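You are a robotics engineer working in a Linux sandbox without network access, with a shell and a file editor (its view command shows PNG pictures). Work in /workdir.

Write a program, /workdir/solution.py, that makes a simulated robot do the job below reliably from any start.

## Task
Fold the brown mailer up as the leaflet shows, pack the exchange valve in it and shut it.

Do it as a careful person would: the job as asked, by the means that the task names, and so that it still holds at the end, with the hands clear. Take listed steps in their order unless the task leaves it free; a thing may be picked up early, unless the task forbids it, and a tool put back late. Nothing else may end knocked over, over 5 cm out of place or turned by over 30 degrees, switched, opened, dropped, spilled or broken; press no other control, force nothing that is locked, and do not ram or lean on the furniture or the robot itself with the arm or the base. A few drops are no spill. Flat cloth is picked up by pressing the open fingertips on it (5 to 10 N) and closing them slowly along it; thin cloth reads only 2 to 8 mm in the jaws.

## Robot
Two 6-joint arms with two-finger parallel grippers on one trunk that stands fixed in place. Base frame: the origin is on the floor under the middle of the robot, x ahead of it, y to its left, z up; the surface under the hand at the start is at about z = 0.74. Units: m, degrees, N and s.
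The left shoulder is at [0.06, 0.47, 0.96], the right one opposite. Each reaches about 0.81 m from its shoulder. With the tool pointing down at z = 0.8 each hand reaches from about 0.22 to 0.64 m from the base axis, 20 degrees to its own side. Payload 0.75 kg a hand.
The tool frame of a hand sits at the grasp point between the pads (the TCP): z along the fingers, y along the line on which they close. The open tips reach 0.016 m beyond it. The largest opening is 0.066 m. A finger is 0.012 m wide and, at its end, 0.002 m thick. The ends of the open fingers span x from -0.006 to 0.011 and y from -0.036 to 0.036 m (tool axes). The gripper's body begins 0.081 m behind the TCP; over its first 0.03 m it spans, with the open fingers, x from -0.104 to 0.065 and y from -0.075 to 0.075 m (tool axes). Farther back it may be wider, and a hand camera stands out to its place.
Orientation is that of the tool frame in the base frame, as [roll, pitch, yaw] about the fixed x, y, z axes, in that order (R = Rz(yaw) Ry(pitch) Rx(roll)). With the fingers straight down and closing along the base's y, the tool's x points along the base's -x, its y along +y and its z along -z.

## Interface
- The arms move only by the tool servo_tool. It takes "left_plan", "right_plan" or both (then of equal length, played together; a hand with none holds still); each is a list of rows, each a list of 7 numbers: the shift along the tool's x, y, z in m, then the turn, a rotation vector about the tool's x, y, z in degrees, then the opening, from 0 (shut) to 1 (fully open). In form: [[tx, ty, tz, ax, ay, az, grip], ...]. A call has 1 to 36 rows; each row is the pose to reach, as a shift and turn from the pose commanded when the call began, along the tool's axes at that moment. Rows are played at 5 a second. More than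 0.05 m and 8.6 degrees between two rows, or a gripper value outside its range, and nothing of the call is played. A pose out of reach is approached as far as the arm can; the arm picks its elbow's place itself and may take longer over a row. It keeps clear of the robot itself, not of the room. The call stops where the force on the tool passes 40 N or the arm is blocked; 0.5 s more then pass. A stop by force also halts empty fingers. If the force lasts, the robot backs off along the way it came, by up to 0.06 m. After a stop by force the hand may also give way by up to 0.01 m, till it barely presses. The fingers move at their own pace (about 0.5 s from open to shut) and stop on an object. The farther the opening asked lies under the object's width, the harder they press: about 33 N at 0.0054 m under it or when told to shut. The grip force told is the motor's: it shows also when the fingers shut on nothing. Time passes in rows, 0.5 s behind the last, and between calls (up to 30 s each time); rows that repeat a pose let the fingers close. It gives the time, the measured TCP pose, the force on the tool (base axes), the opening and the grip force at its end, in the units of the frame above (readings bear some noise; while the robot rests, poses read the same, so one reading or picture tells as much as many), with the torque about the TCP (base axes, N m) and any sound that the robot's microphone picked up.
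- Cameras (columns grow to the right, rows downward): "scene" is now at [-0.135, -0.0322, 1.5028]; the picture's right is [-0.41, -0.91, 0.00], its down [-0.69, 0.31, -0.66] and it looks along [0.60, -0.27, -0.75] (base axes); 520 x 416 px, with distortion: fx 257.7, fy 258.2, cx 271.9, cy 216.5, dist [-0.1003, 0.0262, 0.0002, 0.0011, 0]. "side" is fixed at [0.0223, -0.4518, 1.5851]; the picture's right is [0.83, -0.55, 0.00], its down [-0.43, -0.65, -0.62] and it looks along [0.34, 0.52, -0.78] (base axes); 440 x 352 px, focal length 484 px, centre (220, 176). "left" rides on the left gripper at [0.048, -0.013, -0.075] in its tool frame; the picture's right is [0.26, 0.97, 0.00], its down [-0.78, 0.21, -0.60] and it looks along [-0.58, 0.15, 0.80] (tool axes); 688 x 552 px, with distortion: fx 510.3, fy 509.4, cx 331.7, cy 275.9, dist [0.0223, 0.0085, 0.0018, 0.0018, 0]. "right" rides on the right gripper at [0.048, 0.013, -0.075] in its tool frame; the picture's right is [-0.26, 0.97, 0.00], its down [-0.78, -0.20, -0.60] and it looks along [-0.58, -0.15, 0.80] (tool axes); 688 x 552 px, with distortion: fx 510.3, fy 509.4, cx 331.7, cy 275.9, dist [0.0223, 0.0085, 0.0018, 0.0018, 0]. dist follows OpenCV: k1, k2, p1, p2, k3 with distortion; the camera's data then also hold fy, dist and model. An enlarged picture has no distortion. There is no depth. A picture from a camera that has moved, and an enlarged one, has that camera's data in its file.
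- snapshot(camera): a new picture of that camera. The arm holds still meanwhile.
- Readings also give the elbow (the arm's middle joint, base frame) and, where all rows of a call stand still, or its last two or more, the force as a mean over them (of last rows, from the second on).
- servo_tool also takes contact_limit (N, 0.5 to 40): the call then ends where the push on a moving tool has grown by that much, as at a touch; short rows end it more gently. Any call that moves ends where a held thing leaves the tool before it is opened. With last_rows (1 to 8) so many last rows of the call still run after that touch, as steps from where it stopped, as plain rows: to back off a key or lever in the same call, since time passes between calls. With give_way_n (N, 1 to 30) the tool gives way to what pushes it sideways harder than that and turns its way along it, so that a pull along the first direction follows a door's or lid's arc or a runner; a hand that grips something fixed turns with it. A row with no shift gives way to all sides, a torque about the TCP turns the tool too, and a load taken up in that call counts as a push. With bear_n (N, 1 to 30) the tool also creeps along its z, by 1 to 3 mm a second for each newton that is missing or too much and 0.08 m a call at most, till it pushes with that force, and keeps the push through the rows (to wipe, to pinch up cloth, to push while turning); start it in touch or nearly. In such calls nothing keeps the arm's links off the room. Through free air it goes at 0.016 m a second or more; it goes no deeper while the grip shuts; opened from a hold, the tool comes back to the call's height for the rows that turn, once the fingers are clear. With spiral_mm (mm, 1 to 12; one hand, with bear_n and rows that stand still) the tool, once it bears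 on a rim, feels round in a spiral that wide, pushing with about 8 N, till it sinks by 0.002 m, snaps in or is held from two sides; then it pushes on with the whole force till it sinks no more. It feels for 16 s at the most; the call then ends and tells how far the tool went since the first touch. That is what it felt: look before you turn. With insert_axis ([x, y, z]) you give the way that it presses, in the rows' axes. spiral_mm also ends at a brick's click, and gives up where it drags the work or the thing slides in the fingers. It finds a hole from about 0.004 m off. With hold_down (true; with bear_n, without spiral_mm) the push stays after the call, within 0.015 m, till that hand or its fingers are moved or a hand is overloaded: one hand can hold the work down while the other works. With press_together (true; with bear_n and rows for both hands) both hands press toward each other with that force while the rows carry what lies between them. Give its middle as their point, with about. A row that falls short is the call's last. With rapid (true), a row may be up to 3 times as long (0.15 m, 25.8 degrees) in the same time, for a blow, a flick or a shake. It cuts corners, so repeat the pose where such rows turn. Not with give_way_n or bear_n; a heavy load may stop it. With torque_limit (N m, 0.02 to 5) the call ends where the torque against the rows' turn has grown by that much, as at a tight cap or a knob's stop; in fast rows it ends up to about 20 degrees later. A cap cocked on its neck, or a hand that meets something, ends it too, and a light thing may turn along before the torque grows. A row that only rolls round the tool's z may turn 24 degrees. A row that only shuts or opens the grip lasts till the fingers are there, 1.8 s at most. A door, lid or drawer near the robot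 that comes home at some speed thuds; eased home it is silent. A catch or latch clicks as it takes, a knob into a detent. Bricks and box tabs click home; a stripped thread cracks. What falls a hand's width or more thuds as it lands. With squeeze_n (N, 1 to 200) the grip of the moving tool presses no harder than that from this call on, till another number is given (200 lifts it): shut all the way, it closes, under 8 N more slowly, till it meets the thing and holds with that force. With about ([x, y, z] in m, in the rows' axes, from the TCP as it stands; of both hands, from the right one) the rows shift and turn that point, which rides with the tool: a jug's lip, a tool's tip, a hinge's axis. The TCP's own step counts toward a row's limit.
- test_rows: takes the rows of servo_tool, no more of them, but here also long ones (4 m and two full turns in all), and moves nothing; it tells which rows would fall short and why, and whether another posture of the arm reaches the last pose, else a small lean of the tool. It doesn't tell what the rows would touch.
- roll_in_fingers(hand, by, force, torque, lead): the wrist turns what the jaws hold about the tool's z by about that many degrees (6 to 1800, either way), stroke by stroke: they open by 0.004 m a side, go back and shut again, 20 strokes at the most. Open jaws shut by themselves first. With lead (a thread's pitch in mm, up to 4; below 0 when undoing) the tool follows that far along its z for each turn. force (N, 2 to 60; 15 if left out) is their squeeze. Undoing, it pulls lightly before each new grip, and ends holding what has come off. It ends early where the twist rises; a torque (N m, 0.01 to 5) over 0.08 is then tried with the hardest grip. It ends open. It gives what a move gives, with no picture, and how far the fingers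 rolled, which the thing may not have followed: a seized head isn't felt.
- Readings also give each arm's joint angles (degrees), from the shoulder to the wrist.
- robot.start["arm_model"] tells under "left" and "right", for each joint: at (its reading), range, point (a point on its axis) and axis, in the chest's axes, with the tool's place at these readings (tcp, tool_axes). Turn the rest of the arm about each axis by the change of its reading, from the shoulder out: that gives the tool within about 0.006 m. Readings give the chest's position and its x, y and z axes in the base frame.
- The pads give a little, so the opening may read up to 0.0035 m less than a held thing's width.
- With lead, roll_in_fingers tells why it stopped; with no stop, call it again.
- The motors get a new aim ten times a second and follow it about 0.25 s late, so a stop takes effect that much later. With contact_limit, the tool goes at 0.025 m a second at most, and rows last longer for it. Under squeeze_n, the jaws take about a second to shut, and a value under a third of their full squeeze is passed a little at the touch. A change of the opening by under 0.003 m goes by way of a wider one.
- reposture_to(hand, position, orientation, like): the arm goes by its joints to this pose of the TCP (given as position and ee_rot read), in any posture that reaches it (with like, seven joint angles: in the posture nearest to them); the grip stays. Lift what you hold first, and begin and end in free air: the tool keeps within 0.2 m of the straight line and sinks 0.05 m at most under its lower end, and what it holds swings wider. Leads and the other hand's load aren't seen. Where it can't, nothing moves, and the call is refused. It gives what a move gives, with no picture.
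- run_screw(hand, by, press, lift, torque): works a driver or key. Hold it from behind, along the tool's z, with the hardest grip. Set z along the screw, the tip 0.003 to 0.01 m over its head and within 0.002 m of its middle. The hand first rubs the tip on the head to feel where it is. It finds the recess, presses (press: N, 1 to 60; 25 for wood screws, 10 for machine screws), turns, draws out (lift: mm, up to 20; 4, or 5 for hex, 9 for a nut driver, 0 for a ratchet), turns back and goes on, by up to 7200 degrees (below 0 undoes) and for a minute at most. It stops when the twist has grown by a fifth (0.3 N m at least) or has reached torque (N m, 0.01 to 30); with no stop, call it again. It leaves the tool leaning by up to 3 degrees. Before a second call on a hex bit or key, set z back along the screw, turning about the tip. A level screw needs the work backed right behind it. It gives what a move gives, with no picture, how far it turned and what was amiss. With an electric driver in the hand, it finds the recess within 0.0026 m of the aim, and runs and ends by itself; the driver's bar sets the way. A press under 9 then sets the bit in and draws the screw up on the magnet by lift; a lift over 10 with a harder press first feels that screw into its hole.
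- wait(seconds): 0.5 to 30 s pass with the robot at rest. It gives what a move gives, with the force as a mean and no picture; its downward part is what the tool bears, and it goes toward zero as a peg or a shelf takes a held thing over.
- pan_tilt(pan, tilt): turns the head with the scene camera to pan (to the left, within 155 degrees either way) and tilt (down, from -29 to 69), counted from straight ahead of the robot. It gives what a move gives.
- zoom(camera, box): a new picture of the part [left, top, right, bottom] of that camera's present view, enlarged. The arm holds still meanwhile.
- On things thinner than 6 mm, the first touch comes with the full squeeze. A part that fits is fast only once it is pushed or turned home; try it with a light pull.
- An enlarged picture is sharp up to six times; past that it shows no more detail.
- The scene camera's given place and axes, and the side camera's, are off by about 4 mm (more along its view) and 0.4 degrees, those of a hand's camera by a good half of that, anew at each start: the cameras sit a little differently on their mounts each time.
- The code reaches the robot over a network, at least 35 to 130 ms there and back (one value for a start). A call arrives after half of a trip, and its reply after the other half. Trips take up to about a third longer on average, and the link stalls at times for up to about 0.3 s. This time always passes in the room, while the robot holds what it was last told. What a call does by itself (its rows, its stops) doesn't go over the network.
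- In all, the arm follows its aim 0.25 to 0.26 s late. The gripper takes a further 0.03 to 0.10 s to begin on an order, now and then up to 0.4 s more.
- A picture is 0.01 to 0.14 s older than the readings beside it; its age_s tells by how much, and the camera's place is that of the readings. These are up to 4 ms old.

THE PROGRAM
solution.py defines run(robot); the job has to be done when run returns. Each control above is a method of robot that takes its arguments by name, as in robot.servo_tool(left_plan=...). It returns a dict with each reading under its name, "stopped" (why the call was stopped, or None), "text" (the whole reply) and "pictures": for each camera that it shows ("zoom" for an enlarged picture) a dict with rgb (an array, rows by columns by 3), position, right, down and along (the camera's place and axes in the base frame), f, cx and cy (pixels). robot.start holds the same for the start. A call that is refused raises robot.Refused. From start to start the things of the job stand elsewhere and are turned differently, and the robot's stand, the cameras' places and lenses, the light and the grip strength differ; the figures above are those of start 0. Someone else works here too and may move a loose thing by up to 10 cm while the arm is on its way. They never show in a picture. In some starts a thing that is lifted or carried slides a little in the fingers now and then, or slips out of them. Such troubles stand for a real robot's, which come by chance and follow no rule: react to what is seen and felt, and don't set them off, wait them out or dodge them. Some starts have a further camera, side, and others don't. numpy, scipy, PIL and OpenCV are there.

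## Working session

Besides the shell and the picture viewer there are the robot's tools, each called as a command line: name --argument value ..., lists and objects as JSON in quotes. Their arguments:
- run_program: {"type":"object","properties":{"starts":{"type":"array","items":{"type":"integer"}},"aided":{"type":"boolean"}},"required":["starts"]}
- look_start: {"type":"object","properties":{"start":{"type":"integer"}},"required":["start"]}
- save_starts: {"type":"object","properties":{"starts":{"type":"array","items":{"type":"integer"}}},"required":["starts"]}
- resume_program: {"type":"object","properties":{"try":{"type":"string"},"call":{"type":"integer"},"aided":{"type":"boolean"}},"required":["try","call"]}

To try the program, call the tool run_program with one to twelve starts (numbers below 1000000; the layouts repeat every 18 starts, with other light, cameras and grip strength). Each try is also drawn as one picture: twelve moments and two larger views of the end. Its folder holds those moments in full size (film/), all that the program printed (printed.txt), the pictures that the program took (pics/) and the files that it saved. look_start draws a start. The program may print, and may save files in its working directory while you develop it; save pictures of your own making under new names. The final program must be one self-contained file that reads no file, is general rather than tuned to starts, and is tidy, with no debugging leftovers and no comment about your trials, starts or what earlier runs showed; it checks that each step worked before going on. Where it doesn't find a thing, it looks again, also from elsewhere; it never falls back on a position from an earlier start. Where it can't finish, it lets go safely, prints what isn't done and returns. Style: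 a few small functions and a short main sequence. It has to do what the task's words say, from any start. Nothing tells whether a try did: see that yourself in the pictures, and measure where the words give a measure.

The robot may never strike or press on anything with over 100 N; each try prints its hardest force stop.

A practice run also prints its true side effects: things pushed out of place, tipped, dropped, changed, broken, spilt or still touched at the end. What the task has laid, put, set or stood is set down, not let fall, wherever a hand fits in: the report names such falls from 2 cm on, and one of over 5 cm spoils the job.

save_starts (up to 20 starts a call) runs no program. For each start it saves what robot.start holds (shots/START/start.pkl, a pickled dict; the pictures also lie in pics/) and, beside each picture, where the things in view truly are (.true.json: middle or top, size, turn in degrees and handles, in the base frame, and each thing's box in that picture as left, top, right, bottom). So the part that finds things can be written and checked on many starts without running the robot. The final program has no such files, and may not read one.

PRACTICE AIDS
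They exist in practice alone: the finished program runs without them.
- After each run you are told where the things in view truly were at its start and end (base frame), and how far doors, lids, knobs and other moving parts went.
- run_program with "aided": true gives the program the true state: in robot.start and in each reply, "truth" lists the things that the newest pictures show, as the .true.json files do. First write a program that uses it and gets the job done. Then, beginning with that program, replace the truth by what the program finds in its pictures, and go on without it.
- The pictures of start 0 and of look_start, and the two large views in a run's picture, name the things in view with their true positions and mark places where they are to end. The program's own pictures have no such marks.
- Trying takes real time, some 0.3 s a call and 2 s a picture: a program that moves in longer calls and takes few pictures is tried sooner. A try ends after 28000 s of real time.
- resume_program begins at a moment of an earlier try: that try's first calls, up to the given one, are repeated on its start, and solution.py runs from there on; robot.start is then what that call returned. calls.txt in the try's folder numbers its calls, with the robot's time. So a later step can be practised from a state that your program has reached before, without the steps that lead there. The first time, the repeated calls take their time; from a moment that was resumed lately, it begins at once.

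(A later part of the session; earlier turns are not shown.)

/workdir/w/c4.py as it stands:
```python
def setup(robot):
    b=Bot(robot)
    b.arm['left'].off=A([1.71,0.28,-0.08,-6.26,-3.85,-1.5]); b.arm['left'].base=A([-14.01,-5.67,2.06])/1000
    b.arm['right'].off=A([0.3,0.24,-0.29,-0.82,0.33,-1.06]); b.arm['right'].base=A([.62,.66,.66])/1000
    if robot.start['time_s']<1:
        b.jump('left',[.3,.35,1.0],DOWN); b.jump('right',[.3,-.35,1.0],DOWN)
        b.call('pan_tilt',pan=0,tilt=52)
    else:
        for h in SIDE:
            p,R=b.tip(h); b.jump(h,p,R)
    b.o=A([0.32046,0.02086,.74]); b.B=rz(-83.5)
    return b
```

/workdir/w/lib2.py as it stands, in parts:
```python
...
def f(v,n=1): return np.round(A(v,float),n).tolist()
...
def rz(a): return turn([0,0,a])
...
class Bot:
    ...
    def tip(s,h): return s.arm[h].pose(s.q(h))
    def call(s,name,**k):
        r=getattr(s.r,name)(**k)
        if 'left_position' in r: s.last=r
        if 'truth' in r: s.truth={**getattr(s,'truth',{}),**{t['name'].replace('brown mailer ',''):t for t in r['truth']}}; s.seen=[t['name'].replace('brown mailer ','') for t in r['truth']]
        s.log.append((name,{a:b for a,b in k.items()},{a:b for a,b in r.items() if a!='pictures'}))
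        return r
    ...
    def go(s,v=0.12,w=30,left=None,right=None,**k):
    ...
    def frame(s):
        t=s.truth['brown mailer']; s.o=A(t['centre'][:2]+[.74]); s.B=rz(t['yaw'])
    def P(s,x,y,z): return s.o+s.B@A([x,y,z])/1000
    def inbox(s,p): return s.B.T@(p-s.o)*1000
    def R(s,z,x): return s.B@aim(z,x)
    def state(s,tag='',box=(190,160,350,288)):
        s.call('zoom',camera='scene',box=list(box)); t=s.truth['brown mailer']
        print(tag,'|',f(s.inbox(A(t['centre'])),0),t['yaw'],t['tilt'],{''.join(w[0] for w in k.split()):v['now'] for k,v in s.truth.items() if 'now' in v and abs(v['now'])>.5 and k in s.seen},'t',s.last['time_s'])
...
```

run_program --starts '[4]' --aided true

```text
start 4: the program ran to its end; ended at 139 s after 39 calls; force stops 0; side effects: mailer lid is still touched; picture: runs/014_start4/film.png
truly, at the start (base frame, m): brown mailer middle [0.32, 0.021, 0.741], turned -83.0 degrees; exchange valve middle [0.491, -0.175, 0.763], turned 6.0 degrees; brown mailer inside top [0.324, 0.021, 0.743], turned -83.0 degrees; brown mailer right wall top middle [0.339, -0.138, 0.741], turned to 0.0 degrees (shut 90.0, open 0.0); brown mailer right inner wall middle [0.342, -0.17, 0.741], turned to 0.0 degrees (shut 90.0, open 0.0); brown mailer right outer wall middle [0.335, -0.106, 0.741], turned to -0.0 degrees (shut 90.0, open 0.0); brown mailer right front ear middle [0.248, -0.109, 0.741], turned to -0.0 degrees (shut 90.0, open 0.0); brown mailer left outer wall middle [0.306, 0.148, 0.741], turned to -0.0 degrees (shut 90.0, open 0.0); brown mailer left back ear middle [0.393, 0.151, 0.741], turned to 0.0 degrees (shut 90.0, open 0.0); brown mailer left wall top middle [0.302, 0.18, 0.741], turned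 to 0.0 degrees (shut 90.0, open 0.0); brown mailer right back ear middle [0.42, -0.09, 0.741], turned to 0.0 degrees (shut 90.0, open 0.0); brown mailer left inner wall middle [0.299, 0.211, 0.741], turned to 0.0 degrees (shut 90.0, open 0.0); brown mailer left front ear middle [0.221, 0.131, 0.741], turned to -0.0 degrees (shut 90.0, open 0.0); brown mailer back wall middle [0.408, 0.031, 0.741], turned to -0.0 degrees (shut 90.0, open 0.0); brown mailer front wall middle [0.233, 0.011, 0.741], turned to 0.0 degrees (shut 90.0, open 0.0); brown mailer left lid wing middle [0.483, 0.148, 0.741], turned to 0.0 degrees (shut 90.0, open 0.0)
truly, at the end (base frame, m): brown mailer middle [0.325, 0.026, 0.742], turned -86.0 degrees; exchange valve middle [0.491, -0.177, 0.763], turned 4.0 degrees; brown mailer inside top [0.329, 0.026, 0.743], turned -86.0 degrees; brown mailer lid middle [0.499, 0.037, 0.741], turned to 0.0 degrees (shut 90.0, open 0.0); brown mailer left lid wing middle [0.494, 0.125, 0.763], turned to 87.5 degrees (shut 90.0, open 0.0); brown mailer right lid wing middle [0.507, -0.071, 0.742], turned to 0.2 degrees (shut 90.0, open 0.0); brown mailer tuck flap middle [0.581, 0.043, 0.742], turned to 0.1 degrees (shut 90.0, open 0.0); brown mailer back wall middle [0.412, 0.031, 0.741], turned to -0.0 degrees (shut 90.0, open 0.0); brown mailer left back ear middle [0.403, 0.152, 0.742], turned to 0.1 degrees (shut 90.0, open 0.0); brown mailer right back ear middle [0.419, -0.089, 0.742], turned to 0.1 degrees (shut 90.0, open 0.0); brown mailer left outer wall middle [0.316, 0.153, 0.742], turned to -0.0 degrees (shut 90.0, open 0.0); brown mailer left wall top middle [0.314, 0.185, 0.742], turned to 0.0 degrees (shut 90.0, open 0.0); brown mailer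 left inner wall middle [0.312, 0.217, 0.741], turned to 0.0 degrees (shut 90.0, open 0.0); brown mailer right outer wall middle [0.333, -0.102, 0.741], turned to 0.0 degrees (shut 90.0, open 0.0); leaflet middle [0.712, 0.052, 0.873], turned -88.0 degrees; brown mailer right wall top middle [0.335, -0.134, 0.741], turned to -0.0 degrees (shut 90.0, open 0.0)
truly, parts that move: brown mailer right wall top turns from 90 (shut) to 0 (open) degrees: 0 at the start, 0 to 0 on the way, -0 at the end; brown mailer right inner wall turns from 90 (shut) to 0 (open) degrees: 0 at the start, 0 to 0 on the way, -0 at the end; brown mailer right outer wall turns from 90 (shut) to 0 (open) degrees: -0 at the start, -0 to -0 on the way, 0 at the end; brown mailer right front ear turns from 90 (shut) to 0 (open) degrees: -0 at the start, -0 to -0 on the way, -0 at the end; brown mailer left outer wall turns from 90 (shut) to 0 (open) degrees: -0 at the start, -0 to -0 on the way, -0 at the end; brown mailer left back ear turns from 90 (shut) to 0 (open) degrees: 0 at the start, 0 to 0.1 on the way, 0.1 at the end; brown mailer left wall top turns from 90 (shut) to 0 (open) degrees: 0 at the start, 0 to 0 on the way, 0 at the end; brown mailer right back ear turns from 90 (shut) to 0 (open) degrees: 0 at the start, 0 to 0.1 on the way, 0.1 at the end
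 | [-0.0, 1.0, 2.0] -83.0 0 {} t 11.4
45 14 [([-140.3, 188.1, 1.9], 0.0, [-6.0, -7.0, 8.0]), ([-135.4, 194.5, 1.6], 0.0, [-13.0, -10.0, 9.0]), ([-135.4, 195.0, 1.4], 0.1, [-7.0, -1.0, -2.0]), ([-135.5, 195.2, 2.9], 1.6, [-6.0, 1.0, -3.0]), ([-134.6, 195.4, 8.1], 7.8, [-6.0, -2.0, -3.0]), ([-133.3, 195.9, 13.2], 13.7, [-7.0, -1.0, -3.0])]
40 ([-131.9, 197.4, 16.2], 18.0, [-8.0, -2.0, -3.0])
50 ([-128.9, 198.9, 23.3], 26.8, [-8.0, -1.0, -0.0])
60 ([-123.6, 201.0, 30.2], 36.0, [-10.0, -3.0, 2.0])
70 ([-117.8, 202.7, 35.9], 44.3, [-12.0, -4.0, 6.0])
at 60 | [-4.0, 5.0, 2.0] -86.0 0 {'llw': 44.2} t 26.0
free | [-4.0, 5.0, 2.0] -86.0 0 {'llw': 17.6} t 28.0
([-150.3, 187.2, 30.9], 17.6, [1.0, 2.0, -2.0])
90 ([-96.7, 190.3, 38.6], 72.3, [-5.0, -5.0, 1.0]) 34.4 34.4
110 ([-82.2, 191.2, 37.7], 94.2, [-5.0, -4.0, 2.0]) 45.9 45.9
130 ([-66.3, 189.2, 34.7], 119.7, [-3.0, -4.0, 3.0]) 59.4 59.4
150 ([-55.6, 190.6, 25.3], 142.3, [-3.0, -4.0, 3.0]) 71.7 71.7
175 ([-48.7, 189.0, 9.7], 171.8, [-2.0, -3.0, 4.0]) 87.6 87.6
5 87.6
25 87.6
30 87.5
```

```bash
cd /workdir
tail -3 runs/014_start4/calls.txt
cat > w/e9.py <<'E'
def run(robot):
    b=setup(robot)
    Z=(170,170,290,266)
    b.state('',Z); b.frame(); b.B=rz(-86.3)
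    b.go(v=.05,right=[dict(p=b.P(20,175,5),F=[0,0,-12],n=3)])
    arc=lambda r,a,z=1.5: b.P(-87.2-r*np.cos(np.radians(a)),188,z+r*np.sin(np.radians(a)))
    t=np.radians(45); R=b.R([np.sin(t),0,-np.cos(t)],[0,-1,0]); low=R[:,1]*np.sign(-R[2,1])*.033
    S=lambda: (f(b.inbox(b.tip('left')[0]+low)),b.truth['left lid wing']['now'])
    for hold,F in ((0,3),(0,8),(10,8),(0,8)):
        b.go(v=.08,left=[dict(p=arc(40,a)-low,R=R) for a in np.linspace(70,178,8)]+[dict(F=[0,0,-F],n=2)]); print(hold,S(),end=' ')
        if hold: b.call('wait',seconds=hold)
        b.go(v=.08,left=[dict(p=arc(42,a)-low,F=[0,0,0]) for a in np.linspace(170,60,6)]); print(S()[1])
    for back in (60,30,5):
        b.go(v=.08,left=[dict(p=arc(70,60)-low),dict(p=arc(70,100)-low),dict(p=arc(70,125)-low),dict(p=arc(40,125)-low)]+[dict(p=arc(40,a)-low+[0,0,.003]) for a in np.linspace(110,back,5)]); print('back',S(),end=' ')
        b.go(v=.08,left=[dict(p=arc(42,a)-low) for a in np.linspace(back+10,125,6)]+[dict(p=arc(70,125)-low),dict(p=arc(70,100)-low)]); print(S()[1])
    b.go(v=.08,left=[dict(p=arc(70,60)-low),dict(p=arc(70,10)-low)]+[dict(p=arc(40,a)-low) for a in np.linspace(10,125,8)]); print('again',S(),end=' ')
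    b.go(v=.08,left=[dict(p=arc(42,a)-low,F=[0,0,0]) for a in np.linspace(120,30,6)]); print(S()[1])
E
cat w/lib2.py w/c4.py w/e9.py > solution.py
```

```text
37 82.9 s wait
38 108.4 s wait
39 139.0 s wait
```

resume_program --try "014_start4" --call 36 --aided true

```text
start 4: the program ran to its end; ended at 139 s after 21 calls; force stops 0; side effects: mailer lid is still touched; exchange valve is still touched; picture: runs/015_start4/film.png
truly, at the start (base frame, m): brown mailer middle [0.32, 0.021, 0.741], turned -83.0 degrees; exchange valve middle [0.491, -0.175, 0.763], turned 6.0 degrees; brown mailer inside top [0.324, 0.021, 0.743], turned -83.0 degrees; brown mailer right wall top middle [0.339, -0.138, 0.741], turned to 0.0 degrees (shut 90.0, open 0.0); brown mailer right inner wall middle [0.342, -0.17, 0.741], turned to 0.0 degrees (shut 90.0, open 0.0); brown mailer right outer wall middle [0.335, -0.106, 0.741], turned to -0.0 degrees (shut 90.0, open 0.0); brown mailer right front ear middle [0.248, -0.109, 0.741], turned to -0.0 degrees (shut 90.0, open 0.0); brown mailer left outer wall middle [0.306, 0.148, 0.741], turned to -0.0 degrees (shut 90.0, open 0.0); brown mailer left back ear middle [0.393, 0.151, 0.741], turned to 0.0 degrees (shut 90.0, open 0.0); brown mailer left wall top middle [0.302, 0.18, 0.741], turned to 0.0 degrees (shut 90.0, open 0.0); brown mailer right back ear middle [0.42, -0.09, 0.741], turned to 0.0 degrees (shut 90.0, open 0.0); brown mailer left inner wall middle [0.299, 0.211, 0.741], turned to 0.0 degrees (shut 90.0, open 0.0); brown mailer left front ear middle [0.221, 0.131, 0.741], turned to -0.0 degrees (shut 90.0, open 0.0); brown mailer back wall middle [0.408, 0.031, 0.741], turned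 to -0.0 degrees (shut 90.0, open 0.0); brown mailer front wall middle [0.233, 0.011, 0.741], turned to 0.0 degrees (shut 90.0, open 0.0); brown mailer left lid wing middle [0.483, 0.148, 0.741], turned to 0.0 degrees (shut 90.0, open 0.0)
truly, at the end (base frame, m): brown mailer middle [0.327, 0.024, 0.742], turned -88.0 degrees; exchange valve middle [0.492, -0.18, 0.763], turned 1.0 degrees; brown mailer inside top [0.331, 0.025, 0.743], turned -88.0 degrees; brown mailer lid middle [0.502, 0.029, 0.741], turned to 0.0 degrees (shut 90.0, open 0.0); brown mailer left lid wing middle [0.5, 0.128, 0.76], turned to 57.9 degrees (shut 90.0, open 0.0); brown mailer right lid wing middle [0.506, -0.079, 0.742], turned to 0.1 degrees (shut 90.0, open 0.0); brown mailer tuck flap middle [0.584, 0.032, 0.742], turned to 0.1 degrees (shut 90.0, open 0.0); brown mailer back wall middle [0.415, 0.027, 0.742], turned to -0.0 degrees (shut 90.0, open 0.0); brown mailer left back ear middle [0.41, 0.148, 0.742], turned to 0.1 degrees (shut 90.0, open 0.0); brown mailer right back ear middle [0.417, -0.094, 0.742], turned to 0.1 degrees (shut 90.0, open 0.0); brown mailer left outer wall middle [0.324, 0.152, 0.742], turned to 0.0 degrees (shut 90.0, open 0.0); brown mailer left wall top middle [0.323, 0.184, 0.742], turned to -0.0 degrees (shut 90.0, open 0.0); brown mailer right outer wall middle [0.331, -0.103, 0.742], turned to 0.0 degrees (shut 90.0, open 0.0); brown mailer left inner wall middle [0.322, 0.216, 0.742], turned to -0.0 degrees (shut 90.0, open 0.0); leaflet middle [0.712, 0.052, 0.873], turned -88.0 degrees; brown mailer right wall top middle [0.332, -0.135, 0.742], turned to -0.0 degrees (shut 90.0, open 0.0)
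truly, parts that move: brown mailer right wall top turns from 90 (shut) to 0 (open) degrees: 0 at the start, 0 to 0 on the way, -0 at the end; brown mailer right inner wall turns from 90 (shut) to 0 (open) degrees: 0 at the start, 0 to 0 on the way, -0 at the end; brown mailer right outer wall turns from 90 (shut) to 0 (open) degrees: -0 at the start, -0 to -0 on the way, 0 at the end; brown mailer right front ear turns from 90 (shut) to 0 (open) degrees: -0 at the start, -0 to -0 on the way, -0 at the end; brown mailer left outer wall turns from 90 (shut) to 0 (open) degrees: -0 at the start, -0 to -0 on the way, 0 at the end; brown mailer left back ear turns from 90 (shut) to 0 (open) degrees: 0 at the start, 0 to 0.1 on the way, 0.1 at the end; brown mailer left wall top turns from 90 (shut) to 0 (open) degrees: 0 at the start, 0 to 0 on the way, -0 at the end; brown mailer right back ear turns from 90 (shut) to 0 (open) degrees: 0 at the start, 0 to 0.1 on the way, 0.1 at the end
 | [-5.0, 5.0, 2.0] -86.0 0 {'llw': 87.6} t 78.9
0 ([-47.3, 189.2, 9.3], 172.0) 93.7
0 ([-47.2, 189.2, 9.4], 172.0) 97.4
10 ([-46.4, 190.1, 9.1], 172.0) 103.5
0 ([-46.6, 188.8, 8.5], 172.0) 103.6
back ([-105.4, 187.1, 41.5], 51.8) 102.1
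back ([-120.0, 188.2, 27.2], 27.5) 59.5
back ([-126.8, 188.6, 9.4], 5.8) 58.1
again ([-66.2, 188.8, 34.9], 114.5) 57.9
```

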